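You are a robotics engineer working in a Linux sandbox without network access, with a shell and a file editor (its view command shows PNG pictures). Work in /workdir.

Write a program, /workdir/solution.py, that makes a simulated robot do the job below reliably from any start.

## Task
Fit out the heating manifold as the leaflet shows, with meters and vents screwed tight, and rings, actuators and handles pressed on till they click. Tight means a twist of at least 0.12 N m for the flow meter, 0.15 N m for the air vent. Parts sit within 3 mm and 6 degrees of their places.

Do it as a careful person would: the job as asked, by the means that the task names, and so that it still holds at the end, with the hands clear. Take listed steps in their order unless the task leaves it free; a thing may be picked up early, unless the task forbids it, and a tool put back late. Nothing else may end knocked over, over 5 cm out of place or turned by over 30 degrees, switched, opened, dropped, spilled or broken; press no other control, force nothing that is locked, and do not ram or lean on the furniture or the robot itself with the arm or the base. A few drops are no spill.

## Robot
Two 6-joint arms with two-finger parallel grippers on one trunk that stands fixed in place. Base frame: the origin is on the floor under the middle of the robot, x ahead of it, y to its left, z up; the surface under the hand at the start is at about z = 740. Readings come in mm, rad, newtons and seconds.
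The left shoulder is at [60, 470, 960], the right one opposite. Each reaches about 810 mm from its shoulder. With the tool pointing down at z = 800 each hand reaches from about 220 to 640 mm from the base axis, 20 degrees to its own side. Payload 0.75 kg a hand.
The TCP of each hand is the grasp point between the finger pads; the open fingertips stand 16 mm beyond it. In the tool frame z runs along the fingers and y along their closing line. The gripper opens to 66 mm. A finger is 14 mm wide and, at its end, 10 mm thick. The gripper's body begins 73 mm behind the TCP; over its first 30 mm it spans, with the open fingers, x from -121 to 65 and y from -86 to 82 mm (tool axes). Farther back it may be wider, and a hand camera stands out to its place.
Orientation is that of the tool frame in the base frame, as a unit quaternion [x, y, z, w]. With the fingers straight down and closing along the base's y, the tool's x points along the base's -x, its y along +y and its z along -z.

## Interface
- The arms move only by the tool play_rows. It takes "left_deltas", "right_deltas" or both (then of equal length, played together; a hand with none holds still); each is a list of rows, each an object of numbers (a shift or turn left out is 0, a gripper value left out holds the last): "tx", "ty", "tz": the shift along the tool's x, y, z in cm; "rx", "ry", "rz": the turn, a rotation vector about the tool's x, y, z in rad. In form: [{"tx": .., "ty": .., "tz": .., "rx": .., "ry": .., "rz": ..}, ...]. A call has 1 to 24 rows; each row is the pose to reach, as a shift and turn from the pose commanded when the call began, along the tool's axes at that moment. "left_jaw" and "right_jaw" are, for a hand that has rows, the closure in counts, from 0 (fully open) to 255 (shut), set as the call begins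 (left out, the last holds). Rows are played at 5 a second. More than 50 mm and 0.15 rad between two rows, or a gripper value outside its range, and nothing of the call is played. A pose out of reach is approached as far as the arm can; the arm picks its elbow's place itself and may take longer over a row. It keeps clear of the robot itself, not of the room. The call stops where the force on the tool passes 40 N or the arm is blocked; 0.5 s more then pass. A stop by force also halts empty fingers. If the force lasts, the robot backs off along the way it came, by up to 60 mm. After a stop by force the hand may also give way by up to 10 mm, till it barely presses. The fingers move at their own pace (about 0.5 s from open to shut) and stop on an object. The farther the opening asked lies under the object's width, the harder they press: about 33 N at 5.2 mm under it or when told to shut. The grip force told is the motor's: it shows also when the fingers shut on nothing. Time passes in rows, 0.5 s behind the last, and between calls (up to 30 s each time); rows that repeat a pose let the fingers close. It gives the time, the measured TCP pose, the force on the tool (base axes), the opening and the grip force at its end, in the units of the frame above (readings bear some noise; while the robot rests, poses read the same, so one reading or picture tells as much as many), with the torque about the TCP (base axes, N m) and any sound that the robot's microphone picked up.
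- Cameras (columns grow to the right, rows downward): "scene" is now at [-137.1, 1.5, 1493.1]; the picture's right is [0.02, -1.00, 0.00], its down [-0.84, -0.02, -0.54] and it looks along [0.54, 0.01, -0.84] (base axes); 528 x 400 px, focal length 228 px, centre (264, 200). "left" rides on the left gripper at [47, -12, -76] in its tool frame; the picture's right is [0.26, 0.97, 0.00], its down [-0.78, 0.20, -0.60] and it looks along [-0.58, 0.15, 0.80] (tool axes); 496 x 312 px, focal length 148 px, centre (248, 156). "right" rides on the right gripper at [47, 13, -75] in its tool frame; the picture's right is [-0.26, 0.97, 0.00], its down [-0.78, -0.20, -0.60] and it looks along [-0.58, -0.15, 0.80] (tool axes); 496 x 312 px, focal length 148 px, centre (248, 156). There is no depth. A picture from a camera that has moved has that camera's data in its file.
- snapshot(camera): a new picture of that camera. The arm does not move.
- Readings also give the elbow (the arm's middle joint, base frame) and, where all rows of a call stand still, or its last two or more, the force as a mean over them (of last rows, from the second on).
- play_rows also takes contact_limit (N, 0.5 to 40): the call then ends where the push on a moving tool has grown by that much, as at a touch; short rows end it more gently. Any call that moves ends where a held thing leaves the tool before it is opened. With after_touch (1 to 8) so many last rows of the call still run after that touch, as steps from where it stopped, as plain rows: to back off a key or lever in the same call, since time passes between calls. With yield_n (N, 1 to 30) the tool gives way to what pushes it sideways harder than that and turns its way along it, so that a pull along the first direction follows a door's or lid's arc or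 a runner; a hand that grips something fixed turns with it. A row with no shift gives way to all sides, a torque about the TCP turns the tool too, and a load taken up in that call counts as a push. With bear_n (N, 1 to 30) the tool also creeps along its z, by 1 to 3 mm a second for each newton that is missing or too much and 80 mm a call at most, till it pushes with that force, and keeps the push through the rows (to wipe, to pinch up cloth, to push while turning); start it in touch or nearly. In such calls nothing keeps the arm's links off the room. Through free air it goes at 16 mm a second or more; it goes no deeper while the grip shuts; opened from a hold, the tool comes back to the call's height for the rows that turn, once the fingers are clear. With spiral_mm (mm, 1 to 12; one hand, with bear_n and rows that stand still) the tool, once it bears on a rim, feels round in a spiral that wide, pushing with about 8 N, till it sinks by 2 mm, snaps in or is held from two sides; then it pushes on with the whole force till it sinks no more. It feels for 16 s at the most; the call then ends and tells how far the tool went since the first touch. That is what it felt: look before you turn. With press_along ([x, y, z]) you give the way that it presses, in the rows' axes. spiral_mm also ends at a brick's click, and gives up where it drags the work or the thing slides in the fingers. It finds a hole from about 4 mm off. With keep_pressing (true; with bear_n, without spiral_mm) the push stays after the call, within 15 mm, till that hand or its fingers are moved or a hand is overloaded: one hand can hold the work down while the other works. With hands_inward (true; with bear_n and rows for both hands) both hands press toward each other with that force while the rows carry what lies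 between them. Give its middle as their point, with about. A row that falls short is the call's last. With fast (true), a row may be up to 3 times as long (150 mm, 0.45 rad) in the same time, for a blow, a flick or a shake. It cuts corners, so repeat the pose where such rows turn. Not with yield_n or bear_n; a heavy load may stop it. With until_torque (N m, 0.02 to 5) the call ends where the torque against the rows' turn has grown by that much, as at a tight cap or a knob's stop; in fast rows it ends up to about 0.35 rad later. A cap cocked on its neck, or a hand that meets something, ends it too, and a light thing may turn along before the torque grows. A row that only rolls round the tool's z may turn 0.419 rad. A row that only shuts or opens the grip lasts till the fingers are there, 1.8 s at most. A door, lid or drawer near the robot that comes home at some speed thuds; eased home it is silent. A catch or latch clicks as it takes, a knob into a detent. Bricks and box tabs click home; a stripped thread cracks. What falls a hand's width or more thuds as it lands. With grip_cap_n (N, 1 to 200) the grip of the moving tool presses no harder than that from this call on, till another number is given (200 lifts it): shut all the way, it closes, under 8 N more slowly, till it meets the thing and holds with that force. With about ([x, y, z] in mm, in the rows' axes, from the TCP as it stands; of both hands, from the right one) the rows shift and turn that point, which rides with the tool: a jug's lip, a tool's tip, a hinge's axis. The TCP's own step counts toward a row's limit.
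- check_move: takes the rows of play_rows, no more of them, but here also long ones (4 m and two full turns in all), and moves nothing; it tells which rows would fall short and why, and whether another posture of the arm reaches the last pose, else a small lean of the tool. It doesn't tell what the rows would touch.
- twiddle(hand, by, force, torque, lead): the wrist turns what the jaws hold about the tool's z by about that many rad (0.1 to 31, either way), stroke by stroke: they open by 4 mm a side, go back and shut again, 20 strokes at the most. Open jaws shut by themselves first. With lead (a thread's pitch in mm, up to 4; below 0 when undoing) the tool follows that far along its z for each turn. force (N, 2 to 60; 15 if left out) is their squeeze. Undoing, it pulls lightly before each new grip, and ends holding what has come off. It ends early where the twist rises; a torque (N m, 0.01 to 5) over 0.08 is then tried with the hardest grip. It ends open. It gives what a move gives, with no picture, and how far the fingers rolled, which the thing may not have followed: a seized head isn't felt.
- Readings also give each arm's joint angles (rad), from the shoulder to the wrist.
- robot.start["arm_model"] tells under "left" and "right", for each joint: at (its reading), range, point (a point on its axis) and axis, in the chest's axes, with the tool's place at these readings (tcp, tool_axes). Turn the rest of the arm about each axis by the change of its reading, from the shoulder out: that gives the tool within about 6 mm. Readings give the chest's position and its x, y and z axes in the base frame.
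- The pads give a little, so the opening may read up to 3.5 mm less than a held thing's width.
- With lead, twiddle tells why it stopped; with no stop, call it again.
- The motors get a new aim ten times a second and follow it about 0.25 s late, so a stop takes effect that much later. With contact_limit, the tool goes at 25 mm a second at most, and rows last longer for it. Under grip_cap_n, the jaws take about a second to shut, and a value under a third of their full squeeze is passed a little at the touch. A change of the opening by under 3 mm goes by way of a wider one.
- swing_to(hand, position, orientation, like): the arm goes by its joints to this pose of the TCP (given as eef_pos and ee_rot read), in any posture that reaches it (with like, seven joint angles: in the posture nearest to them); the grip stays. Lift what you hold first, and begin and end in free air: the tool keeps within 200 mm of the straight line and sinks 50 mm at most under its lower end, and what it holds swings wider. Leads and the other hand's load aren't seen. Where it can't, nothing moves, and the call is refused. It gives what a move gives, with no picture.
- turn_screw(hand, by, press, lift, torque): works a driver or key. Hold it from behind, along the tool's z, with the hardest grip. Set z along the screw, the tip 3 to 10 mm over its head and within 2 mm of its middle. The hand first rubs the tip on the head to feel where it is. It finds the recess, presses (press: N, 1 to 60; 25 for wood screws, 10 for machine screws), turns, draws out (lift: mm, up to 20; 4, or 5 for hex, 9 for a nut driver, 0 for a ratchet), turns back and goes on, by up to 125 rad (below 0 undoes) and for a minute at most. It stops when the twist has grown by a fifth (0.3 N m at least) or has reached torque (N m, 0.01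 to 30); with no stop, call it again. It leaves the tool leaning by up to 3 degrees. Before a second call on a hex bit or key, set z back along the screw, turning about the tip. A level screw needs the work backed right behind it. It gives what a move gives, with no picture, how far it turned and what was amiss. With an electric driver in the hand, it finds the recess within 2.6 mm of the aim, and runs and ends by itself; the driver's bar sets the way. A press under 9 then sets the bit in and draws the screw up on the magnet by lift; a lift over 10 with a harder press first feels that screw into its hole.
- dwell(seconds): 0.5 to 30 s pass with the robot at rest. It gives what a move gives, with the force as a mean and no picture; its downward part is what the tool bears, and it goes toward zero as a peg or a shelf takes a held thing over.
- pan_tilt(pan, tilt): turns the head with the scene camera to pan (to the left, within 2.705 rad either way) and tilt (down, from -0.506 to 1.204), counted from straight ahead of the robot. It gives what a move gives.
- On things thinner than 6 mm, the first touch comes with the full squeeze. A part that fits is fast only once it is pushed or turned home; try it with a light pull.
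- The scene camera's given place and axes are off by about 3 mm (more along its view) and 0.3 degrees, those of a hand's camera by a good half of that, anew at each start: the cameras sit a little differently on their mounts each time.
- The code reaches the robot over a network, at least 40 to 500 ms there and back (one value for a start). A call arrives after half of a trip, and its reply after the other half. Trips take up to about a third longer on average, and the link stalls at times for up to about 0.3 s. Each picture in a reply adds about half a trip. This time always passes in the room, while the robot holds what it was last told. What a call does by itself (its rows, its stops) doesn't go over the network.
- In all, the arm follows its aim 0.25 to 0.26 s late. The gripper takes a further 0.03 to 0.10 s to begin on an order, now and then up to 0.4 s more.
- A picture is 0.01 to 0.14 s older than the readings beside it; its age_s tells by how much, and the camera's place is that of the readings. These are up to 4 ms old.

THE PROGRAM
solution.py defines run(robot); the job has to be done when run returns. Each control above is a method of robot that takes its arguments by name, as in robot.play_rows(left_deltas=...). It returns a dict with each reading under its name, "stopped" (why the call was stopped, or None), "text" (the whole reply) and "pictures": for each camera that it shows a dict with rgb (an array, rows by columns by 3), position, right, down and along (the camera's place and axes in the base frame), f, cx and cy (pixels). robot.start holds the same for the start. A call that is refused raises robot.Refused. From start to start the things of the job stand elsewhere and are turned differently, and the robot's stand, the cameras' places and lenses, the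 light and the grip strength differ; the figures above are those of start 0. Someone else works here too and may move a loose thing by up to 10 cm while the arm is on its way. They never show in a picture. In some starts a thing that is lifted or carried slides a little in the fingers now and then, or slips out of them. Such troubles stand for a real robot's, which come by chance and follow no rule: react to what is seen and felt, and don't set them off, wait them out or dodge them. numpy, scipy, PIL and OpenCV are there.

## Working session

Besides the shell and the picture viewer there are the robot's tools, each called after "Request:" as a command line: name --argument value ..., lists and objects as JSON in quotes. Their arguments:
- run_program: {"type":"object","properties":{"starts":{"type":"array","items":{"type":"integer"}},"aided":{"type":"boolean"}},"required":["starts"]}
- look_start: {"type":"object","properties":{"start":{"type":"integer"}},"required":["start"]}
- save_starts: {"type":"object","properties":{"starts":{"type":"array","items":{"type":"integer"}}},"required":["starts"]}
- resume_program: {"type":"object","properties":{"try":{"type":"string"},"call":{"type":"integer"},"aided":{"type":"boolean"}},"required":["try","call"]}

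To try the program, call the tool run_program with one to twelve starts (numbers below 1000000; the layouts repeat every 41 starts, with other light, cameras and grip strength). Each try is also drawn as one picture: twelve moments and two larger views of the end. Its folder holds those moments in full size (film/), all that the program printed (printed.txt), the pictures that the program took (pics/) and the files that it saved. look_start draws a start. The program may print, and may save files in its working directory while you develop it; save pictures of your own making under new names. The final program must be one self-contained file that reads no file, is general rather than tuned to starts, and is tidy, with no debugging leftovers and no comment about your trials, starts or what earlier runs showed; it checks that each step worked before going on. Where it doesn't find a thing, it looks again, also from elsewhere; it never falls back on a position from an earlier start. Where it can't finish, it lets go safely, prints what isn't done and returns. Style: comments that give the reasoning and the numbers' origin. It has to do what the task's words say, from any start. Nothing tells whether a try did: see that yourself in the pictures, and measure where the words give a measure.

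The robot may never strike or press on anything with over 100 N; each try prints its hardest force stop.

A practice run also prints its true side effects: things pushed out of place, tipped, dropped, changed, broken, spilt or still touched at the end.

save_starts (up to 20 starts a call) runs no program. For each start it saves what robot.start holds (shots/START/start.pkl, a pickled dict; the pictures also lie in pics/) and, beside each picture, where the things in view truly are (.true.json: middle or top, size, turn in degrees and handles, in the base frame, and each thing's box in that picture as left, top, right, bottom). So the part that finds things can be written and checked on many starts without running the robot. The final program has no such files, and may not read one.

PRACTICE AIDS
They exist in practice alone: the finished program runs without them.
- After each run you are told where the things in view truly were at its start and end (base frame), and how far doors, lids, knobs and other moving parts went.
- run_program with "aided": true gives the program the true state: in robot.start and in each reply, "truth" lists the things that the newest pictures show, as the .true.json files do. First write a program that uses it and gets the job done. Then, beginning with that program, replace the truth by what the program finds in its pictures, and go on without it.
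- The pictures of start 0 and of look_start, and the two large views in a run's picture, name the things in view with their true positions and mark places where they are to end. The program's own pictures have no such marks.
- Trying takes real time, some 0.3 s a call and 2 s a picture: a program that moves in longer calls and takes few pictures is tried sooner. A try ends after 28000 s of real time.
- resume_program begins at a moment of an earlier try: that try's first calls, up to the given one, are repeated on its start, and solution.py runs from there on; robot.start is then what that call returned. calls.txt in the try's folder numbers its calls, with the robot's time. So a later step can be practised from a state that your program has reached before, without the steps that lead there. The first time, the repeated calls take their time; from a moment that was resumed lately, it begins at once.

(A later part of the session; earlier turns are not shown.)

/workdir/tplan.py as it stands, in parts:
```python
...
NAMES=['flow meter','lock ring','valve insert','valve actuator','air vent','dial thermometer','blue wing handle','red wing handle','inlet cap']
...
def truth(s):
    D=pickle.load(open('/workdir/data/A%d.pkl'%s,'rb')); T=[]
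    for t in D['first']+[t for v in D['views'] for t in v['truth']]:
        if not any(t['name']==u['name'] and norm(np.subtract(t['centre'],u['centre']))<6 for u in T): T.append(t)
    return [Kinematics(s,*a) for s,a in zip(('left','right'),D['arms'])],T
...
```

```bash
cd /workdir; cat src/e_net.py src/f_scene.py
```

```text
from d_kit import *  # DEV

# ---------------------------------------------------------------- finding things in a picture
#
# Two small convolutional nets, trained on pictures of the kit, do the seeing: the finder proposes
# where things are, and the refiner corrects a guessed pose from a cut-out around it.

class Net:
    """A layer (weights, biases) folds square cells into one; (weights, biases, weights) is a residual block."""

    def __init__(self, layers):
        self.layers = layers

    def __call__(self, pictures, conditions):
        x = pictures.astype(np.float32) * np.float32(4 / 255) - np.float32(1.8)
        for weights, biases, *back in self.layers:
            count, rows, columns, depth = x.shape
            side = round((len(weights) / depth) ** 0.5)
            if back:
                padded = np.pad(x, ((0, 0), (side // 2,) * 2, (side // 2,) * 2, (0, 0)))
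                cells = np.lib.stride_tricks.sliding_window_view(padded, (side, side), (1, 2)).transpose(0, 1, 2, 4, 5, 3)
            else:
                cells = x.reshape(count, rows // side, side, columns // side, side, depth).swapaxes(2, 3)
            y = (cells.reshape(-1, len(weights)) @ weights).reshape(*cells.shape[:3], -1)
            y += (conditions.astype(np.float32) @ biases)[:, None, None]
            x = x + (np.maximum(y, 0).reshape(-1, y.shape[3]) @ back[0]).reshape(x.shape) if back else y
        return x


def chart_rays(points, distance):
    """Rays (in the chart's axes) through points of a stereographic chart, given in pixels from its middle.

    This projection keeps shapes, so a part looks alike anywhere in the wide picture; things at
    the given distance get one pixel a millimetre.
    """
    p = points / (2 * distance)
    stretch = 1 + p[..., :1] ** 2 + p[..., 1:] ** 2
    return np.concatenate([2 * p, 2 - stretch], -1) / stretch


def chart(view, axes, distance, points):
    """The picture redrawn at these points of a chart about the ray axes[:, 2]."""
    rays = chart_rays(points, np.float32(distance)) @ (axes.T @ view.camera[:3, :3]).astype(np.float32)
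    source = rays[..., :2] / np.maximum(rays[..., 2:], 0.05) * np.float32(view.f) + view.centre.astype(np.float32)
    return cv2.remap(view.rgb, source, None, cv2.INTER_LINEAR)


def pixel_grid(corner, size):
    return np.dstack(np.meshgrid(*(np.arange(n, dtype=np.float32) + np.float32(c) for c, n in zip(corner, size))))


def is_winged(mark):
    return (mark == BLUE_HANDLE.index) | (mark == RED_HANDLE.index)


class Sighting:
    """A pose of a thing of class mark. weight and axis_weight are the inverse covariances of middle and axis."""

    def __init__(self, mark, middle, axis=EZ, wing=EY, spread=10.0, axis_spread=1.0):
        self.mark, self.middle, self.axis, self.wing = mark, middle, axis, wing
        self.weight, self.axis_weight = np.eye(3) / spread ** 2, np.eye(3) / axis_spread ** 2
        self.seen = 0.0          # how sure the refiner is that the thing is there
        self.blur = 0.0          # how unsure it is of the pose, for choosing between two readings


class Eyes:
    # Pixels a millimetre in the refiner's cut-out, so that each class about fills it.
    ZOOM = np.array([0.76, 1.6, 1.5, 0.88, 0.8, 1.15, 1.02, 1.02, 1.25, 1.3, 1.5, 1.5, 1.0, 1.0, 1.3, 0.6, 0.7])
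    CUT_OUT = pixel_grid((-31.5, -31.5), (64, 64))

    def __init__(self):
        self.finder, self.refiner = map(Net, unpack_nets())

    def propose(self, view):
        """Rough poses of whatever the picture shows within 55 degrees of straight down."""
        axes, distance = np.diag([1.0, -1.0, -1.0]), 1.1 * (view.eye[2] - TABLE_Z - 35)
        rays = view.rays(pixel_grid((0, 0), np.array(view.rgb.shape[1::-1]) // 8 + 1) * 8).reshape(-1, 3) @ axes
        rays = rays[rays[:, 2] > np.cos(55 * DEG)]
        if len(rays) < 100:
            return []
        points = 2 * distance * rays[:, :2] / (1 + rays[:, 2:])
        points = pixel_grid(points.min(0), (np.ptp(points, axis=0) // 8 + 2) * 8)
        out = self.finder(chart(view, axes, distance, points)[None], np.ones((1, 1)))[0]
        # For each cell of 8 x 8 pixels and each class: evidence, shift, scale, axis, doubled wing angle.
        out = out.reshape(*out.shape[:2], CLASSES, 9)
        evidence = np.ascontiguousarray(out[..., 0])
        found = []
        for row, column, mark in np.argwhere((evidence > -1.5) & (evidence == cv2.dilate(evidence, np.ones((3, 3))))):
            o = out[row, column, mark].astype(float)
            ray = chart_rays(points[8 * row, 8 * column] + 3.5 + 8 * o[1:3], distance)
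            local, half = axes @ swing(EZ, ray), np.arctan2(o[8], o[7]) / 2
            wing, sight = local @ heading(half), axes @ ray
            found.append(Sighting(mark, view.eye + sight * distance * 2 / (1 + ray[2]) * np.exp(-o[3] / 5),
                                  unit(local @ o[4:7]), unit(wing - sight * wing[2] / sight[2])))
        return found

    def refine(self, view, guesses, rounds=2):
        """Corrected sightings, one for each guess."""
        for _ in range(rounds):
            guesses = [better for first in range(0, len(guesses), 8) for better in self.correct(view, guesses[first:first + 8])]
        return guesses

    def correct(self, view, guesses):
        """One round. Each cut-out is turned so that the guessed axis points up, and is also read mirrored."""
        pictures, conditions, charts = [], [], []
        for guess in guesses:
            ray, distance, mark = unit(guess.middle - view.eye), norm(guess.middle - view.eye), guess.mark
            axis = -guess.axis if mark == RING.index and guess.axis @ ray > 0 else guess.axis
            down = unit((np.cross(ray, guess.wing) if is_winged(mark) else ray * (axis @ ray) - axis) + 1e-6 * square_to(ray))
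            down = -down if down @ axis > 0 else down
            axes = np.column_stack([np.cross(down, ray), down, ray])
            picture = chart(view, axes, distance * self.ZOOM[mark], self.CUT_OUT)
            a, w = axis @ axes, guess.wing @ axes * is_winged(mark)
            w = -w if w[0] < 0 else w
            for mirror in (1, -1):
                condition = np.zeros(3 * CLASSES + 4)
                condition[mark:3 * CLASSES:CLASSES] = 1, a[1], a[2]
                condition[-4:] = mirror * a[0], w[0], mirror * w[2], 100 / distance - 0.6
                pictures.append(picture[:, ::mirror])
                conditions.append(condition)
            charts.append((axes, distance, a, w))
        out = self.refiner(np.array(pictures), np.array(conditions)).reshape(len(guesses), 2, -1).astype(float)
        # Outputs: evidence, shift (in 4 pixels), log range (in 1/12), change of axis and of wing
        # (in 1/4), and the log spreads of shift, range, axis across the ray and axis along it.
        out[:, 1, [1, 4, 8, 9]] *= -1
        better = []
        for guess, (axes, distance, a, w), o in zip(guesses, charts, out.mean(1)):
            zoom, mark = self.ZOOM[guess.mark], guess.mark
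            distance_now = distance * np.exp(np.clip(o[3] / 12, -0.3, 0.3))
            s = Sighting(mark, view.eye + axes @ chart_rays(4 * o[1:3], distance * zoom) * distance_now, guess.axis)
            if not PORT <= mark <= PACK:
                s.axis = unit(axes @ (a + o[4:7] / 4))
            if is_winged(mark):
                s.wing = unit(axes @ (w + o[7:10] / 4))
            # The calibration leaves 0.3 mm and 0.15 degrees, on top of what the net expects of itself.
            spread = np.exp(np.clip(o[10:] - 1.5, -5, 2))
            across = np.hypot(3 * spread[0] / zoom, 0.3 + 0.0025 * distance)
            s.weight = axes / np.array([across, across, distance * np.hypot(spread[1] / 9, 0.012)]) ** 2 @ axes.T
            s.axis_weight = axes / np.hypot(spread[[2, 2, 3]] / 4, 0.02) ** 2 @ axes.T
            s.seen, s.blur = 1 / (1 + np.exp(-np.clip(o[0], -20, 20))), o[10:].sum()
            better.append(s)
        return better


def unpack_nets():  # DEV
    import pickle, os  # DEV
    return [pickle.load(open('/workdir/ml/' + n, 'rb')) for n in os.environ.get('NETS', 'D.pkl,F.pkl').split(',')]  # DEV
from e_net import *  # DEV

# ---------------------------------------------------------------- what is where

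def misfit(difference, weight):
    """Squared length of a difference, in spreads."""
    return difference @ weight @ difference


def loosened(weight, spread):
    return np.linalg.inv(np.linalg.inv(weight) + spread ** 2 * np.eye(3))


def robust_mean(values, weights, start):
    """The weighted mean of vectors near start, and its weight; those some spreads off count little."""
    mean = start
    for _ in range(4):
        shares = [weight / (1 + misfit(value - mean, weight) / 8) for value, weight in zip(values, weights)]
        mean = np.linalg.solve(sum(shares), sum(share @ value for share, value in zip(shares, values)))
    return mean, sum(shares)


class Thing(Sighting):
    """Something that has been sighted, with its pose from all its sightings."""

    def __init__(self, sighting, scene):
        super().__init__(sighting.mark, sighting.middle, sighting.axis, sighting.wing)
        self.kind = KINDS[self.mark] if self.mark < PORT else None
        self.scene, self.sightings, self.belief = scene, [], 0.0
        self.add(sighting)

    def add(self, sighting):
        self.sightings = sorted(self.sightings, key=lambda s: -np.trace(s.weight))[:11] + [sighting]
        self.belief = min(self.belief + sighting.seen, 4.0)
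        self.middle, self.weight = robust_mean([s.middle for s in self.sightings], [s.weight for s in self.sightings], self.middle)
        self.fuse_axes()
        if self.kind:
            self.rest()

    def fuse_axes(self):
        """One picture may show a part end for end, so this starts from the axis that most agree with."""
        def agreeing(axis, other):
            return -axis if self.kind is RING and axis @ other < 0 else axis

        def support(candidate):
            return sum(np.trace(s.axis_weight) ** 0.5 * np.exp(-(angle(agreeing(s.axis, candidate.axis), candidate.axis) / 0.35) ** 2)
                       for s in self.sightings)

        best = max(self.sightings, key=support)
        axis, self.axis_weight = robust_mean([agreeing(s.axis, best.axis) for s in self.sightings],
                                             [s.axis_weight for s in self.sightings], best.axis)
        self.axis = agreeing(unit(axis), EZ)
        if is_winged(self.mark):
            self.wing = np.linalg.eigh(sum(np.trace(s.weight) * np.outer(s.wing, s.wing) for s in self.sightings))[1][:, 2]

    def rest(self):
        """Sharpens the pose by what holds the part up: a picture tells height less well than the flat table does."""
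        tilt = angle(self.axis, EZ) / DEG
        floors, level = self.scene.floors_at(self.middle, self.kind.radius + 2)
        # Only these tilts are stable on level ground; in a sleeve or at an edge others are, too.
        nearest = min([0, 180] + list(self.kind.rests), key=lambda rest: abs(rest - tilt))
        if abs(nearest - tilt) < (12 if level else 4):
            self.axis = unit(self.axis * [1, 1, 0] + 1e-9 * EX) * np.sin(nearest * DEG) + EZ * np.cos(nearest * DEG)
        if is_winged(self.mark) and abs(self.wing[2]) < 0.12:
            self.wing = unit(self.wing * [1, 1, 0])
        covariance = np.linalg.inv(self.weight)
        gap = min((floor + self.kind.lowest(self.pose[:3, :3]) - self.middle[2] for floor in floors), key=abs)
        variance = covariance[2, 2] + (0.5 if level else 1.0) ** 2
        if abs(gap) < 1.5 + 2.5 * variance ** 0.5:
            self.middle = self.middle + covariance[2] * gap / variance
            self.weight = self.weight + np.outer(EZ, EZ) / (variance - covariance[2, 2])

    @property
    def pose(self):
        """A round part's y is taken level, as fingers can best close on it that way."""
        return tool_pose(self.middle, self.axis, self.wing if is_winged(self.mark) else np.cross(EZ, self.axis) + 1e-6 * EY)

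    def doubt(self, spread=2.0, axis_spread=0.1):
        """Boils the sightings down to one loose one, so that the next pictures decide."""
        self.sightings = [Sighting(self.mark, self.middle, self.axis, self.wing, spread, axis_spread)]
        self.weight = self.sightings[0].weight


class Fixture:
    """The manifold or the board: a known pattern of marks, standing on the table at some x, y and yaw."""

    def __init__(self, marks):
        self.marks, self.state, self.weight = marks, None, None

    @property
    def pose(self):
        return pose([*self.state[:2], TABLE_Z], turn(self.state[2] * EZ))

    def find(self, things, least):
        """Tries every yaw with every thing as every mark of its class; keeps the pose that explains the most."""
        pairs = [(thing, local) for thing in things for mark, local in self.marks
                 if thing.mark == mark and abs(thing.middle[2] - TABLE_Z - local[2]) < 10]
        if len(pairs) < least:
            return False
        seen, local = np.array([t.middle[:2] for t, _ in pairs]), np.array([local for _, local in pairs])
        worth = np.array([min(thing.belief, 3) for thing, _ in pairs])
        best = (0,)
        for yaw in np.arange(0, 360, 1.5) * DEG:
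            origins = seen - (local @ turn(yaw * EZ).T)[:, :2]
            distances = norm(origins[:, None] - origins)
            scores = np.exp(-(distances / 5) ** 2) @ worth
            if scores.max() > best[0]:
                best = scores.max(), [*origins[scores.argmax()], yaw], distances[scores.argmax()] < 7
        if np.sum(best[2]) < least:
            return False
        self.state, self.weight = np.array(best[1]), np.diag([0.01, 0.01, 100.0])
        self.update([pair for pair, agrees in zip(pairs, best[2]) if agrees])
        return True

    def update(self, pairs):
        """Takes in (sighting, where that lies in the fixture's frame) pairs; returns how many agree."""
        before, weight, agreeing = self.state, self.weight, 0
        for _ in range(5):
            weight, pull, agreeing = self.weight.copy(), self.weight @ (before - self.state), 0
            for sighting, local in pairs:
                lever = self.pose[:3, :3] @ local
                miss = sighting.middle - self.pose[:3, 3] - lever
                slope = np.column_stack([EX, EY, np.cross(EZ, lever)])
                off = misfit(miss, sighting.weight)
                share = slope.T @ sighting.weight / (1 + off / 6)
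                weight, pull, agreeing = weight + share @ slope, pull + share @ miss, agreeing + (off < 20)
            self.state = self.state + np.linalg.solve(weight, pull)
        self.weight = weight
        return agreeing

    def doubt(self, spread):
        """It may have shifted by this much, and turned by as much at 150 mm from its middle."""
        self.weight = np.linalg.inv(np.linalg.inv(self.weight) + np.diag([spread, spread, spread / 150]) ** 2)


class Scene:
    """Keeps track of the manifold, the board, the loose parts and whatever else is in the way."""

    def __init__(self):
        self.eyes, self.seats = Eyes(), leaflet_steps()
        self.manifold, self.board = Fixture(MANIFOLD_MARKS), Fixture(BOARD_MARKS)
        self.things = []
        self.table_edge = 0.0      # x of the table's near edge
        self.manifold_marks_seen = 0

    @property
    def located(self):
        return self.manifold.state is not None and self.board.state is not None

    def parts(self, kind=None):
        """The loose parts, the surest first."""
        return sorted((t for t in self.things if t.kind and kind in (None, t.kind)), key=lambda t: -t.belief)

    def forget(self, thing):
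        self.things = [t for t in self.things if t is not thing]

    def seat_pose(self, seat):
        return self.manifold.pose @ seat.local

    def floors_at(self, point, radius):
        """The heights on which a part at this point may rest, and whether the ground there is level and bare."""
        if self.board.state is None:
            return (TABLE_Z, TABLE_Z + BOARD_HEIGHT), False
        local = apply(inverse(self.board.pose), [point])[0]
        outside = np.max(np.abs(local[:2]) - BOARD_HALF)
        floors = [TABLE_Z] * int(outside > -radius) + [TABLE_Z + BOARD_HEIGHT] * int(outside < 4)
        by_sleeve = any(np.hypot(local[0] - x, local[1] - y) < r + radius for x, y, r, _ in SLEEVES)
        return floors, len(floors) == 1 and not by_sleeve

    def in_work_area(self, points):
        """The kit's own stretch of the table: from 75 mm past the manifold to 230 mm past the board."""
        return ((apply(inverse(self.manifold.pose), points)[..., 0] < 205)
                & np.all(apply(inverse(self.board.pose), points)[..., :2] < [330, 400], -1))

    def plausible(self, sighting):
        """Whether a sighting can be what it is taken for, rather than a print on the leaflet or a fitted part."""
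        height = sighting.middle[2] - TABLE_Z
        if sighting.seen < 0.5 or not -25 < height < 215:
            return False
        if not self.located or sighting.mark >= PORT:
            return True
        local = apply(inverse(self.manifold.pose), [sighting.middle])[0]
        on_manifold = abs(local[0] + 40) < 185 and abs(local[1]) < 80
        if any(seat.filled and norm(local - seat.middle) < (22 if seat.kind.index == sighting.mark else 12) for seat in self.seats):
            return False
        return self.in_work_area([sighting.middle])[0] and (height < 75 or on_manifold)

    def manifold_marks(self):
        """The marks that are not covered, and the fitted parts that show well, as (class, pose in the manifold's frame)."""
        filled = [seat for seat in self.seats if seat.filled]
        marks = [(mark, pose(local, swing(EZ, EX) if mark in (INLET, PLUG) else np.eye(3))) for mark, local in MANIFOLD_MARKS
                 if all(norm((local - seat.middle)[:2]) > 10 for seat in filled)]
        return marks + [(seat.kind.index, seat.local) for seat in filled if seat.done and seat.kind not in (RING, INSERT)]

    def observe(self, view, search=True):
        """Takes in a picture. Without search, only the manifold is looked at."""
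        if self.located:
            self.manifold_marks_seen = self.follow(view, self.manifold, self.manifold_marks())
            if search:
                self.follow(view, self.board, [(mark, pose(local)) for mark, local in BOARD_MARKS])
        if not search:
            return
        expected = [t for t in self.things if view.shows(t.middle, 420) and (t.kind or t.mark >= PACK or not self.located)]
        proposed = [p for p in self.eyes.propose(view) if not PORT <= p.mark <= SLEEVE or not self.located]
        for guess in proposed:
            if PORT <= guess.mark <= PACK:
                guess.axis = -EY if guess.mark in (INLET, PLUG) else EZ
        guesses = [s for s in self.eyes.refine(view, proposed + expected, 1) if s.seen > 0.1]
        sightings = []
        for s in sorted(self.eyes.refine(view, guesses, 2), key=lambda s: s.blur):
            ray = unit(s.middle - view.eye)
            if self.plausible(s) and not any(o.mark == s.mark and norm(np.cross(o.middle - s.middle, ray)) < 9 for o in sightings):
                sightings.append(s)
        unseen = list(expected)
        for s in sightings:
            offs = [misfit(s.middle - t.middle, np.linalg.inv(np.linalg.inv(s.weight) + np.linalg.inv(t.weight) + 2 * np.eye(3)))
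                    if t.mark == s.mark else np.inf for t in self.things]
            if offs and min(offs) < 20:
                thing = self.things[np.argmin(offs)]
                thing.add(s)
                unseen = [t for t in unseen if t is not thing]
            else:
                self.things.append(Thing(s, self))
        for thing in unseen:
            if not view.hides(thing.middle):
                # A close look from above counts most; from afar, other parts may be in the way.
                thing.belief -= np.interp(norm((thing.middle - view.eye) * [1.6, 1.6, 1]), [220, 480], [2.0, 0.3])
        self.tidy()

    def follow(self, view, fixture, marks):
        """Corrects a fixture's pose by those of its marks that the picture shows."""
        marks = [(mark, local, fixture.pose @ local) for mark, local in marks]
        marks = [m for m in marks if view.shows(m[2][:3, 3], 330) and not view.hides(m[2][:3, 3])]
        sightings = self.eyes.refine(view, [Sighting(mark, t[:3, 3], t[:3, 2], t[:3, 1]) for mark, _, t in marks])
        fixture.doubt(0.3)
        return fixture.update([(s, m[1][:3, 3]) for s, m in zip(sightings, marks) if s.seen > 0.6])

    def tidy(self):
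        """Drops what is no longer believed in, and the less certain of two parts in one place."""
        kept = []
        for thing in sorted(self.things, key=lambda t: -t.belief):
            if thing.belief > 0.2 and not any(norm(thing.middle - t.middle) < 10 and (t.mark == thing.mark or t.kind and thing.kind)
                                              for t in kept):
                kept.append(thing)
        self.things = kept

    def locate(self):
        """Finds the manifold and the board among the marks sighted so far."""
        if self.manifold.find(self.things, 6) and self.board.find(self.things, 4):
            for thing in self.things:
                thing.seen = 1.0
            self.things = [t for t in self.things if not PORT <= t.mark <= SLEEVE and self.plausible(t)]
            for thing in self.parts():
                thing.rest()
        return self.located

    def solids(self, without=None):
        """Everything that the hands must keep clear of."""
        stand = [block((0, 195), (-900, 900), (0, 840)), block((0, 130), (-250, 250), (0, 1600))]
        if not self.located:
            # Nothing is known yet: anything may stand as high as the bare manifold, and a leaflet behind it.
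            return np.concatenate([stand, [block((0, 900), (-900, 900), (0, TABLE_Z + 135))],
                                   apply(pose([540, 900, TABLE_Z], turn(-np.pi / 2 * EZ)), LEAFLET_SOLIDS * [4.3, 1, 1])])
        manifold, board = self.manifold.pose, self.board.pose
        groups = [stand, apply(manifold, MANIFOLD_SOLIDS), apply(board, BOARD_SOLIDS),
                  # The neighbouring jobs on both sides.
                  apply(manifold, [block((205, 900), (-300, 500), (0, 130))]),
                  apply(board, [block((-300, 500), (400, 900), (0, 30)), block((225, 500), (400, 900), (0, 280))])]
        groups += [apply(self.seat_pose(seat), seat.kind.solids) for seat in self.seats if seat.filled]
        corners = [t for t in self.things if t.mark == CORNER and t.belief > 1.5 and abs(t.axis[1]) > 0.8]
        for corner in corners:
            along = unit(corner.axis * [1, 1, 0])
            back = np.cross(EZ, along) * np.sign(np.cross(EZ, along)[0])
            groups.append(apply(pose([*corner.middle[:2], TABLE_Z], np.column_stack([along, back, EZ])), LEAFLET_SOLIDS))
        if not any(self.in_work_area([corner.middle])[0] for corner in corners):
            # The leaflet was not made out: take it to stand right behind the manifold and the board.
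            groups.append(apply(manifold @ pose([-470, 150, 0]), LEAFLET_SOLIDS * [1.7, 1, 1]))
        for thing in self.things:
            if thing.kind and thing is not without:
                groups.append(apply(thing.pose, thing.kind.solids))
            elif thing.mark == PACK and thing.belief > 1.5:
                groups.append([post(43, 0, TABLE_Z + 20, thing.middle[:2])])
        return np.concatenate(groups)
```

```bash
cd /workdir; cat src/c_calib.py dev.py ex.py collect.py dataA.py; cat solution.py
```

```text
from b_arm import *  # DEV

# ---------------------------------------------------------------- calibration on the table's cloth
#
# The readings are off by some mm and degrees, anew at each start. The cloth is flat and mottled, so
# two pictures of the same spot tell how far their cameras are off against each other. Some thousand
# such pairs fix each arm's joint zeros, foot and camera mount.

PLAN_CORNER = np.array([880.0, 700.0])     # far left corner of the plan view
PLAN_SHAPE = (440, 940)
PLAN_STEP = 1.5                            # mm a pixel
PATCH = 14                                 # half a patch's side, in plan pixels


def cloth_mask(rgb):
    """Pixels of the cloth, which stays green under any of the room's colour casts."""
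    r, g, b = cv2.split(cv2.GaussianBlur(rgb.astype(np.float32), (0, 0), 0.8) + 1)
    green = (g > 1.08 * r) & (g < 2.4 * r) & (g > 0.95 * b) & (g < 1.8 * b) & (g > 30) & (g < 250)
    return cv2.erode(green.astype(np.uint8), np.ones((5, 5))).astype(np.float32)


def plan_points(cells):
    """Table points at (row, column) cells of the plan view."""
    xy = PLAN_CORNER - PLAN_STEP * np.asarray(cells)
    return np.concatenate([xy, np.full_like(xy[..., :1], TABLE_Z)], -1)


def cloth_plan(view):
    """The cloth's mottle as seen from straight above, and where the picture shows it."""
    points = plan_points(np.moveaxis(np.indices(PLAN_SHAPE), 0, -1))
    mask = cloth_mask(view.rgb)
    light = np.log(view.rgb.sum(2, dtype=np.float32) + 3)
    plan = cv2.remap(np.dstack([light * mask, mask]), view.project(points)[0].astype(np.float32), None, cv2.INTER_CUBIC)
    # The mottle is 2 to 7 mm in size; shadows are coarser, the camera's grain is finer.
    fine, coarse = (cv2.GaussianBlur(plan, (0, 0), mm / PLAN_STEP) for mm in (2, 7))
    mottle = fine[..., 0] / np.maximum(fine[..., 1], 1e-3) - coarse[..., 0] / np.maximum(coarse[..., 1], 1e-3)
    seen = (plan[..., 1] > 0.95) & (norm(points[..., :2] - view.eye[:2]) < 1.6 * (view.eye[2] - TABLE_Z))
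    return np.clip(mottle, -0.04, 0.04) * seen, cv2.blur(seen.astype(np.float32), (2 * PATCH + 1,) * 2)


def cloth_matches(views, search):
    """Rows of (view, other view, pixel, other pixel) that show the same spot of cloth."""
    plans = [cloth_plan(view) for view in views]
    reach, found = PATCH + search, []
    for i, (mottle, cover) in enumerate(plans):
        for r, c in np.argwhere(cover[reach:-reach:20, reach:-reach:20] > 0.8) * 20 + reach:
            patch = mottle[r - PATCH:r + PATCH + 1, c - PATCH:c + PATCH + 1]
            others = [j % len(views) for j in range(i + 1, i + len(views)) if plans[j % len(views)][1][r, c] > 0.6]
            for j in others[::len(others) // 5 + 1]:
                score = cv2.matchTemplate(plans[j][0][r - reach:r + reach + 1, c - reach:c + reach + 1],
                                          patch, cv2.TM_CCORR_NORMED)
                _, best, _, (u, v) = cv2.minMaxLoc(score)
                if best > 0.55 and 0 < min(u, v) and max(u, v) < 2 * search:
                    cell = [r - search + v + peak_offset(score[v - 1:v + 2, u]),
                            c - search + u + peak_offset(score[v, u - 1:u + 2])]
                    found.append([i, j, *views[i].project(plan_points([r, c]))[0],
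                                  *views[j].project(plan_points(cell))[0]])
    return np.array(found).reshape(-1, 6)


def peak_offset(three):
    """Where a parabola through three samples has its top."""
    return (three[2] - three[0]) / max(2 * (2 * three[1] - three[0] - three[2]), 1e-6)


def calibrate(arms, views):
    """Fits the arms' unknowns to the pictures; returns the number of agreeing pairs and their median miss."""
    size = len(CALIBRATION_SPREAD)
    q = np.array([v.q for v in views])
    owner = np.array([arms.index(v.arm) for v in views])
    x = np.concatenate([arm.unknowns / CALIBRATION_SPREAD for arm in arms])
    for search, scales in ((32, (8.0, 2.0)), (8, (1.0,)), (4, (0.7,))):
        matches = cloth_matches(views, search)
        if len(matches) < 200:
            return 0, np.inf
        matches = matches[::len(matches) // 4000 + 1]
        index = matches[:, :2].astype(int)
        xy = (matches[:, 2:].reshape(-1, 2, 2) - views[0].centre) / np.array([v.f for v in views])[index][..., None]
        rays = np.concatenate([xy, np.ones_like(xy[..., :1])], -1)[..., None]

        def misses(x):
            cameras = np.empty((len(views), 4, 4))
            for k, arm in enumerate(arms):
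                arm.calibrate(x[k * size:(k + 1) * size] * CALIBRATION_SPREAD)
                cameras[owner == k] = arm.camera(q[owner == k])
            eye, ray = cameras[index, :3, 3], (cameras[index, :3, :3] @ rays)[..., 0]
            spot = eye[..., :2] + ray[..., :2] * (TABLE_Z - eye[..., 2:]) / ray[..., 2:]
            return spot[:, 0] - spot[:, 1]

        for scale in np.repeat(scales, 3):
            # Reweighting sheds false matches. Pairs share their pictures' errors, so they count for
            # about a tenth of what their number would say.
            weight = 0.3 / scale / np.sqrt(1 + (norm(misses(x)) / scale) ** 2)[:, None] ** 2
            x = least_squares(lambda x: np.concatenate([(misses(x) * weight).ravel(), x]), x, max_nfev=2).x
        miss = norm(misses(x))
        for view in views:
            view.place()
    return int(np.sum(miss < 2)), float(np.median(miss))
import sys; sys.path.insert(0,'/workdir/src')
import pickle,time,os
from c_calib import *
np.set_printoptions(linewidth=220,suppress=True,precision=2)
def log(*a):
    with open('log.txt','a') as f: print(*a,file=f)
def extra(r): return ' '.join(l for l in r['text'].split('\n') if not l.startswith(('left_','right_','left j','right j','clock','chest','head','truth')))[:400]
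class Rec:
    """logs calls"""
    def __init__(s,robot): s._r=robot; s.start=robot.start; s.Refused=robot.Refused; s.n=0; s.truth=robot.start.get('truth'); s.last=robot.start
    def __getattr__(s,k):
        f=getattr(s._r,k)
        def g(**kw):
            r=f(**kw); s.n+=1
            if 'truth' in r: s.truth=r['truth']
            if 'clock' in r: s.last=r
            with open('calls.log','a') as fl:
                o={a:(len(b) if a.endswith('deltas') else b) for a,b in kw.items() if a not in('position','orientation','like')}
                print(s.n,r.get('clock'),k,o,*((r['left_width'],r['right_width'],r['left_eef_pos'],r['right_eef_pos'],r['left_ft_force'],r['right_ft_force'],extra(r)) if 'clock' in r else ()),file=fl)
            return r
        return g
def park(arm):
    arm.swing(arm.joints(pointing_down([330,-500*arm.sign,1060])))
def survey_poses(arm,n,seed=0,z=(940,1000)):
    rng=np.random.default_rng(seed); out=[]
    while len(out)<n:
        p=np.array([rng.uniform(300,600),rng.uniform(-450,100) if arm.sign>0 else rng.uniform(-50,400),rng.uniform(*z)])
        az=np.arctan2(p[1]-arm.shoulder[1],p[0]-60); t=rng.uniform(0,.45); a=rng.uniform(0,2*np.pi)
        T=pointing_down(p,az+rng.uniform(-2.3,2.3),(t*np.cos(a),t*np.sin(a)))
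        if arm.reaches(T): out.append(T)
    q=arm.joints(np.array(out)); return q[np.argsort(q[:,5])]
def startup(robot,n=16,dwell=True):
    arms=[Arm(robot,'left'),Arm(robot,'right')]; V=[]
    park(arms[1])
    for a in arms:
        for q in survey_poses(a,n):
            a.swing(q)
            if dwell: a.read(robot.dwell(seconds=0.5))
            V.append(a.look())
        park(a)
    t=time.time(); log('calib',calibrate(arms,V),time.time()-t,[a.unknowns/CALIBRATION_SPREAD for a in arms])
    return arms,V
def vdict(v,**k): return dict(rgb=v.rgb,camera=v.camera,tool=v.tool,f=v.f,side=v.arm.side,opening=v.opening,q=v.q,**k)
class PV(View):
    load=None
    def __init__(s,d): s.__dict__.update(d); s.eye=s.camera[:3,3]; s.centre=np.array([247.5,155.5])
def save_cal(arms,name='cal.pkl'): pickle.dump([(a.shoulder,a.mount,a.unknowns) for a in arms],open(name,'wb'))
def load_cal(robot,name):
    arms=[]
    for side,(sh,m,u) in zip(('left','right'),pickle.load(open(name,'rb'))):
        a=Arm.__new__(Arm); Kinematics.__init__(a,side,sh,m); a.calibrate(u); a.robot,a.side,a.jaw,a.load,a.clicked=robot,side,0,None,False; a.read(robot.start); a.forget_command(); arms.append(a)
    return arms
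from dev import *
G,TR=pickle.load(open('/workdir/G0.pkl','rb')); F=pickle.load(open('/workdir/F0.pkl','rb'))
def near(truth,name,xy):
    c=[t for t in truth if t['name']==name]
    return min(c,key=lambda t:norm(np.array(t['centre'][:len(xy)])-xy)) if c else None
def cen(t): return apply(G,[t['centre']])[0]
def site(u,v,h): return apply(F,[[u,v,h]])[0]
def travel(a,T,z=960):
    if a.tool[2,3]<z-5:
        for zz in np.arange(z,a.tool[2,3],-10):
            up=shifted(a.tool,EZ*(zz-a.tool[2,3]))
            if a.reaches(up): a.move(up); break
    while not a.reaches(shifted(T,EZ*max(0,z-T[2,3]))) and z>T[2,3]: z-=10
    a.swing(a.joints(shifted(T,EZ*max(0,z-T[2,3]))))
def err(a,T): return np.r_[a.tool[:3,3]-T[:3,3],rotvec(a.tool[:3,:3]@T[:3,:3].T)/DEG]
def settle(a,T,n=4,tol=.6,gain=1.0,verbose=False):
    q=a.joints(T)
    for i in range(n):
        e=err(a,T)
        if verbose: log('  settle',i,e,'dq',(q-a.q)*1000,'cmd-q',(a.command-a.q+a.sag(q))*1000)
        if norm(e[:3])<tol and norm(e[3:])<.5: break
        a.rows((a.command+gain*(q-a.q))[None])
    return err(a,T)
def brief(r,side='right'):
    t=r['text']; return '%s | F %s M %s w %.1f g %.1f'%(r['stopped'],r[side+'_ft_force'],r[side+'_moment'],r[side+'_width'],r[side+'_finger_force'])
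def extra(r): return ' '.join(l for l in r['text'].split('\n') if not l.startswith(('left_','right_','clock','chest','head','truth')))
def pick(a,p,yaw,opening=60,lean=(0,0),cap=None):
    T=pointing_down(p,yaw,lean); a.jaw=int(255*(1-opening/66)); travel(a,T); a.move(shifted(T,EZ*50)); a.move(T,step=15); nudge(a,T,1.0,3); e=err(a,T)
    a.grip(0,**({'grip_cap_n':cap} if cap else {})); log('pick',p,e,brief(a.reply,a.side),extra(a.reply)); T=a.tool; a.move(shifted(T,EZ*70)); return T
def put(a,T,opening=60):
    travel(a,T); a.move(shifted(T,EZ*20)); a.move(shifted(T,EZ*.5),step=10); a.grip(opening); a.move(shifted(a.tool,EZ*70))
def swing_any(a,T):
    a.read(a.robot.swing_to(hand=a.side,position=T[:3,3].tolist(),orientation=Rotation.from_matrix(T[:3,:3]).as_quat().tolist())); a.forget_command()
def flipq(q):
    q=q.copy(); q[3]-=np.pi*np.sign(q[3]); q[4]*=-1; q[5]-=np.pi*np.sign(q[5]); return q
def natural(a,T):
    q=a.joints(T)+a.zeros
    return (flipq(q) if abs(q[3])>np.pi/2 else q)-a.zeros
def extra(r): return ' '.join(l for l in r['text'].split('\n') if not l.startswith(('left_','right_','left j','right j','clock','chest','head','truth')))[:400]
Fi=inverse(F)
def state(a,name,tag,foot=None):
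    t=near(a.robot.truth,name,a.tool[:3,3]); r=a.reply
    log('%-12s'%tag,'tcp',apply(Fi,a.tool[None,:3,3])[0].round(1),'part',None if t is None else (apply(Fi,cen(t)[None])[0].round(1).tolist(),t['yaw'],t['tilt']),'F',a.force,'M',a.moment,'w',a.opening,'|',extra(r))
def inhand(a,name):
    a.read(a.robot.dwell(seconds=.5)); v=a.look(); t=near(a.robot.truth,name,a.tool[:3,3]); c=apply(inverse(v.tool),cen(t)[None])[0]; log('inhand',name,c,t['tilt'],t['yaw']); return c
def over(a,c,half,s,gap,yaw):
    R0=pointing_down([0,0,0],yaw)[:3,:3]
    return pose(np.array(s)+EZ*(gap+half)-R0@c,R0)
def creep(a,goal,step=3,**k): return a.move(goal,step=step,**k)
def nudge(a,T,tol=.7,n=5):
    q=a.joints(T)
    for i in range(n):
        e=err(a,T)
        if norm(e[:2])<tol and abs(e[2])<1.5 and norm(e[3:])<.6: break
        d=q-a.q; goal=np.where(np.abs(d)>.0012,q-a.sag(q)+STICTION*np.sign(d)*.9,a.command)
        if i: goal=np.where((np.abs(d)>.0012)&(np.sign(d)==np.sign(last)),a.command+.7*d,goal)
        last=d; a.rows(np.linspace(a.command,goal,3)[1:])
    log('nudge',i,err(a,T))
def get(a,name,xy,dz,yaw,opening,lean=(0,0)):
    for k in range(4):
        a.jaw=int(255*(1-opening/66)); travel(a,pointing_down([*xy,880],yaw,lean),900); a.look(); t=near(a.robot.truth,name,xy); p=cen(t); xy=p[:2]; p[2]=t['foot_top_z'][1]+dz
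        if t['tilt']>5 and t['tilt']<175: raise Trouble('fell %s'%t)
        T=pointing_down(p,yaw,lean); a.move(shifted(T,-T[:3,2]*40)); a.move(T,step=15); nudge(a,T,1.,3); a.grip(0); T=a.tool; a.move(shifted(T,EZ*40)); a.stay()
        if a.opening>5: return T
        log('slipped',name)
    raise Trouble('no grip')
def carry(a,T,z):
    for k in range(3):
        try: travel(a,T,z); return
        except Trouble as e: log(e); raise
def transfer(L,R,name,xy,dz,opening,yaw=-1.57,spot=(287,-45),lean=(0,0),lean2=(0,0),yaw2=-1.57):
    t=near(TR,name,xy); T=get(L,name,xy,dz,yaw,opening,lean); T2=pointing_down([*spot,T[2,3]-(t['foot_top_z'][0]-740)],yaw2,lean2)
    travel(L,T2,900); L.move(shifted(T2,EZ*10)); L.move(shifted(T2,-EZ*1),step=3); L.grip(opening); L.move(shifted(L.tool,EZ*70)); park(L); L.look()
def seat(R,n,half,s,yaw,first,bear,spiral,z=960):
    travel(R,over(R,np.array([0,0,half]),half,s,30,yaw),z); c=inhand(R,n)
    T=over(R,c,half,s,5,yaw); R.move(shifted(T,EZ*10)); R.move(T,step=5); nudge(R,T); state(R,n,'above')
    creep(R,shifted(T,-EZ*(5+first))); state(R,n,'down')
    if spiral: R.stay(2,bear_n=bear,spiral_mm=spiral); state(R,n,'spiral')
    return c
def leave(R,n,w,out):
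    R.swing(R.q); R.grip(w); R.move(shifted(R.tool,EZ*60)); out.append(vdict(R.look(),tag=n)); state(R,n,'clear'); log('CALL',R.robot.n)
from dev import *
def box_points(lo,hi,step):
    ax=[np.linspace(a,b,max(2,int(np.ceil((b-a)/step))+1)) for a,b in zip(lo,hi)]
    g=np.stack(np.meshgrid(*ax,indexing='ij'),-1).reshape(-1,3)
    return g[((g==lo)|(g==hi)).any(1)]
HAND=np.vstack([box_points(np.array(a,float),np.array(b,float),30) for a,b in (((-9,-45,0),(9,45,16)),((-29,-60,-73),(29,60,-40)),((-35,-86,-103),(22,86,-73)),((20,-25,-92),(65,25,-68)),((-121,-24,-140),(-35,24,-92)),((-35,-35,-225),(35,35,-100)))])
def clear(a,q):
    p=apply(a.true(q),HAND); x,y,z=np.moveaxis(p,-1,0)
    floor=np.where((y<-150)&(x>340)&(x<570),880,845); floor=np.where((x>610)&(y<80),np.maximum(floor,850+(x-610)*2.0),floor); floor=np.where(x<210,880,floor)
    floor=np.where((x>610)&(y>480),np.maximum(floor,850+(x-610)*2.0),floor)
    return (z>floor).all(-1)
def sample(a,rng,n,zr,tilt,yr=None):
    out=[]
    while len(out)<n:
        p=np.array([rng.uniform(280,680),rng.uniform(*(yr or ((-520,120) if a.sign>0 else (-80,440)))),rng.uniform(*zr)])
        az=np.arctan2(p[1]-a.shoulder[1],p[0]-60); t=rng.uniform(*tilt); b=rng.uniform(0,2*np.pi)
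        T=pointing_down(p,az+rng.uniform(-2.8,2.8),(t*np.cos(b),t*np.sin(b)))
        if a.reaches(T):
            q=a.joints(T); hit=p+T[:3,2]*(p[2]-740)/-T[2,2]
            if clear(a,q) and abs(q[3])<1.6 and 270<hit[0]<720 and -560<hit[1]<460: out.append(q)
    return out
def tour(q0,qs):
    qs=list(qs); out=[]
    while qs:
        i=int(np.argmin([np.abs((q-q0)*[2,2,2,1,1,.7]).max() for q in qs])); q0=qs.pop(i); out.append(q0)
    return out
def blind(a):
    a.swing(a.joints(pointing_down([300,-640*a.sign,1080],-1.3*a.sign,(-.1,-.7*a.sign)))); a.look()
def record(a,tag,prev):
    pic=a.robot.snapshot(camera=a.side)['pictures'][a.side]; v=View(a,pic)
    return dict(png=cv2.imencode('.png',v.rgb)[1],f=v.f,q=v.q,prev=prev,command=a.command.copy(),side=a.side,opening=a.opening,tag=tag,truth=a.robot.truth)
def run(robot):
    t0=time.time(); robot=Rec(robot); first=robot.truth; start=int(os.getcwd().split('start')[-1]); rng=np.random.default_rng(start)
    robot.pan_tilt(pan=2.5,tilt=0.0); robot.snapshot(camera='scene')
    arms=[Arm(robot,'left'),Arm(robot,'right')]; out=[]
    for a in arms: park(a)
    blind(arms[1])
    for a in arms:
        park(a)
        for tag,qs in (('survey',sample(a,rng,16,(940,1000),(0,.6))),('near',sample(a,rng,22,(862,900),(0,.3))+sample(a,rng,16,(862,930),(.3,.95))+(sample(a,rng,12,(897,930),(0,.5),(-500,-180)) if a.sign>0 else []))):
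            for q in tour(a.q,qs):
                if not clear(a,np.linspace(a.q,q,12)).all():
                    up=a.q.copy(); up[1]-=.25; a.swing(up); up=q.copy(); up[1]-=.25; a.swing(up)
                try: prev=a.q; a.swing(q)
                except (Trouble,robot.Refused) as e: log(e); continue
                if tag=='near' and rng.random()<.5: a.grip(rng.choice([8,13,14,19,22,29,30,37,38,45,55,66]))
                else: a.read(robot.dwell(seconds=.5))
                out.append(record(a,tag,prev))
        up=a.q.copy(); up[1]-=.3; a.swing(up); park(a); blind(a)
    pickle.dump(dict(start=start,first=first,arms=[(a.shoulder,a.mount) for a in arms],views=out),open('/workdir/data/A%d.pkl'%start,'wb')); log('time',time.time()-t0)
from dev import *
class DV(View):
    load=None
    def __init__(s,d,arms):
        s.__dict__.update(d); s.arm=arms[d['side']=='right']; s.centre=np.array([247.5,155.5]); s.place()
    @property
    def rgb(s):
        if '_rgb' not in s.__dict__: s._rgb=cv2.imdecode(s.png,1)
        return s._rgb
def loadA(start):
    D=pickle.load(open('/workdir/data/A%d.pkl'%start,'rb')); arms=[Kinematics(s,*a) for s,a in zip(('left','right'),D['arms'])]
    V=[DV(d,arms) for d in D['views']]; things=[]
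    for t in D['first']+[t for v in V for t in v.truth]:
        if not any(t['name']==u['name'] and norm(np.subtract(t['centre'],u['centre']))<6 for u in things): things.append(t)
    return arms,V,things
def loadC(s):
    arms,V,T=loadA(s); f='/workdir/data/C%d.pkl'%s
    if not os.path.exists(f):
        S=[v for v in V if v.tag=='survey']; calibrate(arms,S+[v for v in V if v.tag=='near'][::3])
        for v in V: v.place()
        from gauge import gauge
        pickle.dump(([a.unknowns for a in arms],gauge(V,T)),open(f,'wb'))
    u,G=pickle.load(open(f,'rb'))
    for a,x in zip(arms,u): a.calibrate(x)
    for v in V: v.place()
    return arms,V,T,G
import sys; sys.path.insert(0,'/workdir')
from ex import *
import traceback
def run(robot):
    robot=Rec(robot); L,R=load_cal(robot,'/workdir/runs/007_start0/cal.pkl'); out=[]
    L.swing(L.joints(pointing_down([330,600,1060],1.0,(0,.9)))); L.look(); U=F[:3,0]
    def man(): t=near(robot.truth,'heating manifold',(0,0)); log('manifold',t and (t['centre'],t['yaw'],t['tilt']))
    def roll(a,n,**k):
        c=np.tile(R.command,(n,1)); c[:,5]+=a*np.arange(1,n+1)/n; c0=R.command.copy(); q0=R.q.copy(); R.rows(c,**k)
        if R.reply['stopped']: R.command=c0; R.command[5]=R.q[5]; R.command_known=True
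    def vent():
        n='air vent'; T=pointing_down(site(100,-48,139),0); R.jaw=90; travel(R,T,980); R.look(); R.move(T,step=15); nudge(R,T); state(R,n,'at'); man()
        roll(-1.2,9); base=R.command.copy()
        for i in range(9):
            R.grip(0); t0=R.reply['clock']; q0=R.q[5]
            if i<6: roll(2.4,18); state(R,n,'turn %.2f'%(R.q[5]-q0))
            else:
                for j in range(16): roll(.15,2); state(R,n,'q %.3f %.3f'%(R.q[5],R.command[5]))
            R.grip(39); roll(-2.4,18)
        R.grip(40); state(R,n,'open'); R.move(shifted(R.tool,EZ*60)); man(); log('CALL',robot.n)
    def lean(p,az,th): return pose(p,turn([0,0,az])@turn([0,-th,0])@pointing_down([0,0,0])[:3,:3])
    def cap():
        n='inlet cap'; park(R); transfer(L,R,n,(296,119),-3,56,yaw=0,spot=(277,-50),yaw2=0); L.swing(L.joints(pointing_down([330,600,1060],1.0,(0,.9)))); L.look()
        travel(R,pointing_down([277,-50,900],1.57)); R.look(); p=cen(near(robot.truth,n,(277,-50))); p[2]=751.5
        for az in (1.57,-1.57,2.,-2.):
            T=lean(p,az,48*DEG); T=shifted(T,-T[:3,2]*10); log(az,R.joints(T),T[:3,0],T[:3,2])
            if R.reaches(T): break
        R.jaw=60; travel(R,T,900); R.move(shifted(T,EZ*20)); R.move(T,step=5); nudge(R,T); R.grip(0); state(R,n,'grip'); R.move(shifted(R.tool,EZ*100)); c=inhand(R,n); man(); log('CALL',robot.n)
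        R0=lean([0,0,0],1.57,-42*DEG)[:3,:3]; s=site(-204,-48,60)
        travel(R,pose(s-U*40,R0),970); c=inhand(R,n)
        T=pose(s-U*6-R0@c,R0); R.move(shifted(T,-U*20),step=15); R.move(T,step=8); nudge(R,T); state(R,n,'before'); out.append(vdict(R.look(),tag='capfront')); log('CALL',robot.n)
        for d in (10,14,18,22,25,28,31,34,37):
            R.move(shifted(T,U*d),step=3); state(R,n,'push %d'%d); man()
            if 'heard' in R.reply['text']: break
        R.swing(R.q); R.grip(54); R.move(shifted(R.tool,EZ*70)); out.append(vdict(R.look(),tag='cap')); state(R,n,'clear')
    for fn in (cap,):
        try: log('==',fn.__name__); fn()
        except Exception: log(traceback.format_exc()[-400:]); break
    pickle.dump(out,open('views.pkl','wb'))
```

View /workdir/start0/pics/000_scene.png

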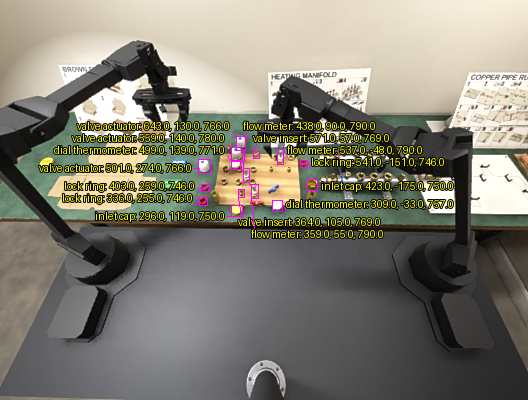

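```bash
cd /workdir; cat > t16.py <<'E'
from tplan import *
for s in range(100,126):
    arms,T=truth(s); b=[t for t in T if t['name']=='manifold kit board'][0]['centre']
    o=[]
    for t in T:
        if t['name'] in NAMES and t['tilt']>4: o.append('%s(%d,%d,%d) t%d y%d'%(t['name'].split()[-1][:5],t['centre'][0]-b[0],t['centre'][1]-b[1],t['centre'][2]-740,t['tilt'],t['yaw']))
    print(s,b[:2],len([t for t in T if t['name'] in NAMES]),' | '.join(o))
E
python t16.py; cat vis.py | head -60
```

```text
100 [402.0, 95.0] 20 meter(44,-96,24) t95 y54 | ring(-93,180,14) t40 y-24
101 [402.0, 95.0] 20 actua(168,110,20) t90 y86 | vent(169,-142,15) t85 y97
102 [452.0, 45.0] 20 handl(-86,194,7) t90 y174
103 [502.0, 145.0] 20 cap(-143,142,19) t34 y90 | vent(68,-58,29) t89 y-5
104 [452.0, 95.0] 20 
105 [452.0, 145.0] 20 inser(208,134,11) t81 y120 | therm(22,-35,26) t56 y130 | ring(-140,-138,15) t49 y0
106 [452.0, 145.0] 20 therm(-146,-163,13) t55 y-125 | meter(61,-242,10) t95 y-166
107 [502.0, 95.0] 20 ring(-143,-61,14) t39 y78
108 [452.0, 145.0] 20 therm(29,-31,26) t56 y-21
109 [452.0, -5.0] 20 inser(-30,100,30) t6 y-121 | ring(-141,88,15) t45 y-99 | handl(14,-201,7) t90 y-172
110 [502.0, 95.0] 20 ring(-142,6,14) t41 y-159
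111 [502.0, 195.0] 20 inser(37,191,11) t81 y9 | therm(20,254,19) t90 y14 | handl(-14,-187,15) t20 y107
112 [452.0, 145.0] 20 cap(-147,-136,18) t28 y66 | ring(-142,-28,14) t41 y-114 | handl(-91,190,7) t90 y-33
113 [452.0, 95.0] 20 inser(-159,-139,11) t81 y-133 | ring(-140,138,15) t48 y-77 | meter(-24,109,24) t95 y85
114 [452.0, -5.0] 20 inser(13,82,30) t6 y-165 | therm(58,-35,26) t56 y6 | cap(-150,-98,17) t25 y-1 | handl(-152,-4,7) t90 y64
115 [452.0, 145.0] 20 inser(-153,-67,11) t81 y-111 | inser(133,-251,11) t81 y-179 | cap(-147,-147,18) t27 y89 | ring(-142,28,14) t41 y89
116 [502.0, 45.0] 20 inser(162,142,11) t81 y70 | cap(17,-187,17) t25 y-172 | meter(29,-76,24) t95 y80 | meter(39,-111,24) t95 y-74
117 [452.0, 95.0] 20 inser(-46,1,30) t6 y-21 | handl(-23,-184,7) t90 y1
118 [452.0, 95.0] 20 handl(-35,192,14) t17 y-117
119 [452.0, 145.0] 20 ring(-143,-42,14) t40 y-113 | meter(-34,48,24) t95 y102 | vent(63,240,15) t89 y150 | handl(-89,193,7) t90 y35
120 [502.0, 95.0] 20 
121 [452.0, 145.0] 20 meter(-189,-111,9) t100 y-113 | handl(-114,-193,7) t90 y33
122 [452.0, 95.0] 21 inser(-104,191,12) t81 y34 | therm(-136,-170,17) t25 y-65 | handl(-148,171,7) t90 y-132
123 [452.0, 45.0] 20 cap(-29,-220,10) t180 y18
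124 [452.0, 145.0] 20 inser(43,252,11) t81 y-160 | meter(-38,110,51) t6 y69
125 [452.0, 145.0] 20 handl(-147,-52,15) t21 y-9
from dev import *
from PIL import Image, ImageDraw
def virtual(v,c,half=45,size=300,up=EZ):
    """a picture resampled about point c, upright, half mm to each side"""
    d=c-v.eye; r=norm(d); z=d/r; x=np.cross(z,up); x=unit(x) if norm(x)>.05 else unit(np.cross(z,EX)); y=np.cross(z,x)
    w=PV(dict(camera=pose(v.eye,np.array([x,y,z]).T),f=size/2/half*r)); w.centre=np.array([size/2-.5]*2)
    uv=np.moveaxis(np.indices((size,size)),0,-1)[...,::-1]
    px,dep=v.project(v.eye+w.rays(uv)*100)
    w.rgb=cv2.remap(v.rgb,px.astype('f'),None,cv2.INTER_CUBIC); return w
def grid(ims,cols,out):
    h,w=ims[0].shape[:2]; ims=list(ims)+[np.zeros_like(ims[0])]*(-len(ims)%cols)
    Image.fromarray(np.vstack([np.hstack(ims[i:i+cols]) for i in range(0,len(ims),cols)])).save(out)
def visible(v,pts,margin=8):
    px,d=v.project(pts); px=px.round().astype(int)
    if (d<20).any() or (px<margin).any() or (px[:,0]>495-margin).any() or (px[:,1]>311-margin).any(): return False
    m=getattr(v,'dark',None)
    if m is None:
        m=cv2.morphologyEx((v.rgb.max(2)<50).astype('u1'),cv2.MORPH_OPEN,np.ones((11,11))); m=v.dark=cv2.dilate(m,np.ones((15,15)))
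    return not m[px[:,1],px[:,0]].any()
def best_views(V,pts,n,side=0.5):
    c=pts.mean(0); W=[v for v in V if visible(v,pts)]
    sc=[norm(v.eye-c)*(v.project(c)[1]/norm(v.eye-c))**1.5*(1+side*abs(unit(v.eye-c)[2])*2) for v in W]
    return [W[i] for i in np.argsort(sc)[:n]]
def plane(v,o,ex,ey,xr,yr,ppm,step=10,lines=True,gamma=1.0):
    """picture rectified on the plane o + a ex + b ey; b grows upward"""
    a=np.arange(xr[0],xr[1],1/ppm); b=np.arange(yr[1],yr[0],-1/ppm)
    P=o+a[None,:,None]*ex+b[:,None,None]*ey
    im=cv2.remap(v.rgb,v.project(P)[0].astype('f'),None,cv2.INTER_CUBIC); im=(255*(im/255.)**gamma).astype('u1'); ov=im.copy()
    for k in range(-1000,1000,step):
        u=int(round((k-xr[0])*ppm)); w=int(round((yr[1]-k)*ppm))
        if 0<=u<im.shape[1]:
            if lines: cv2.line(ov,(u,0),(u,im.shape[0]),(0,255,255) if k else (255,0,255),1)
        if 0<=w<im.shape[0]:
            if lines: cv2.line(ov,(0,w),(im.shape[1],w),(0,255,255) if k else (255,0,255),1)
    im=cv2.addWeighted(im,.6,ov,.4,0)
    for k in range(-1000,1000,step*(1 if step*ppm>30 else 2)):
        cv2.putText(im,str(k),(int((k-xr[0])*ppm)+1,10),0,.33,(255,0,255),1); cv2.putText(im,str(k),(0,int((yr[1]-k)*ppm)-1),0,.33,(255,0,255),1)
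    return im
```

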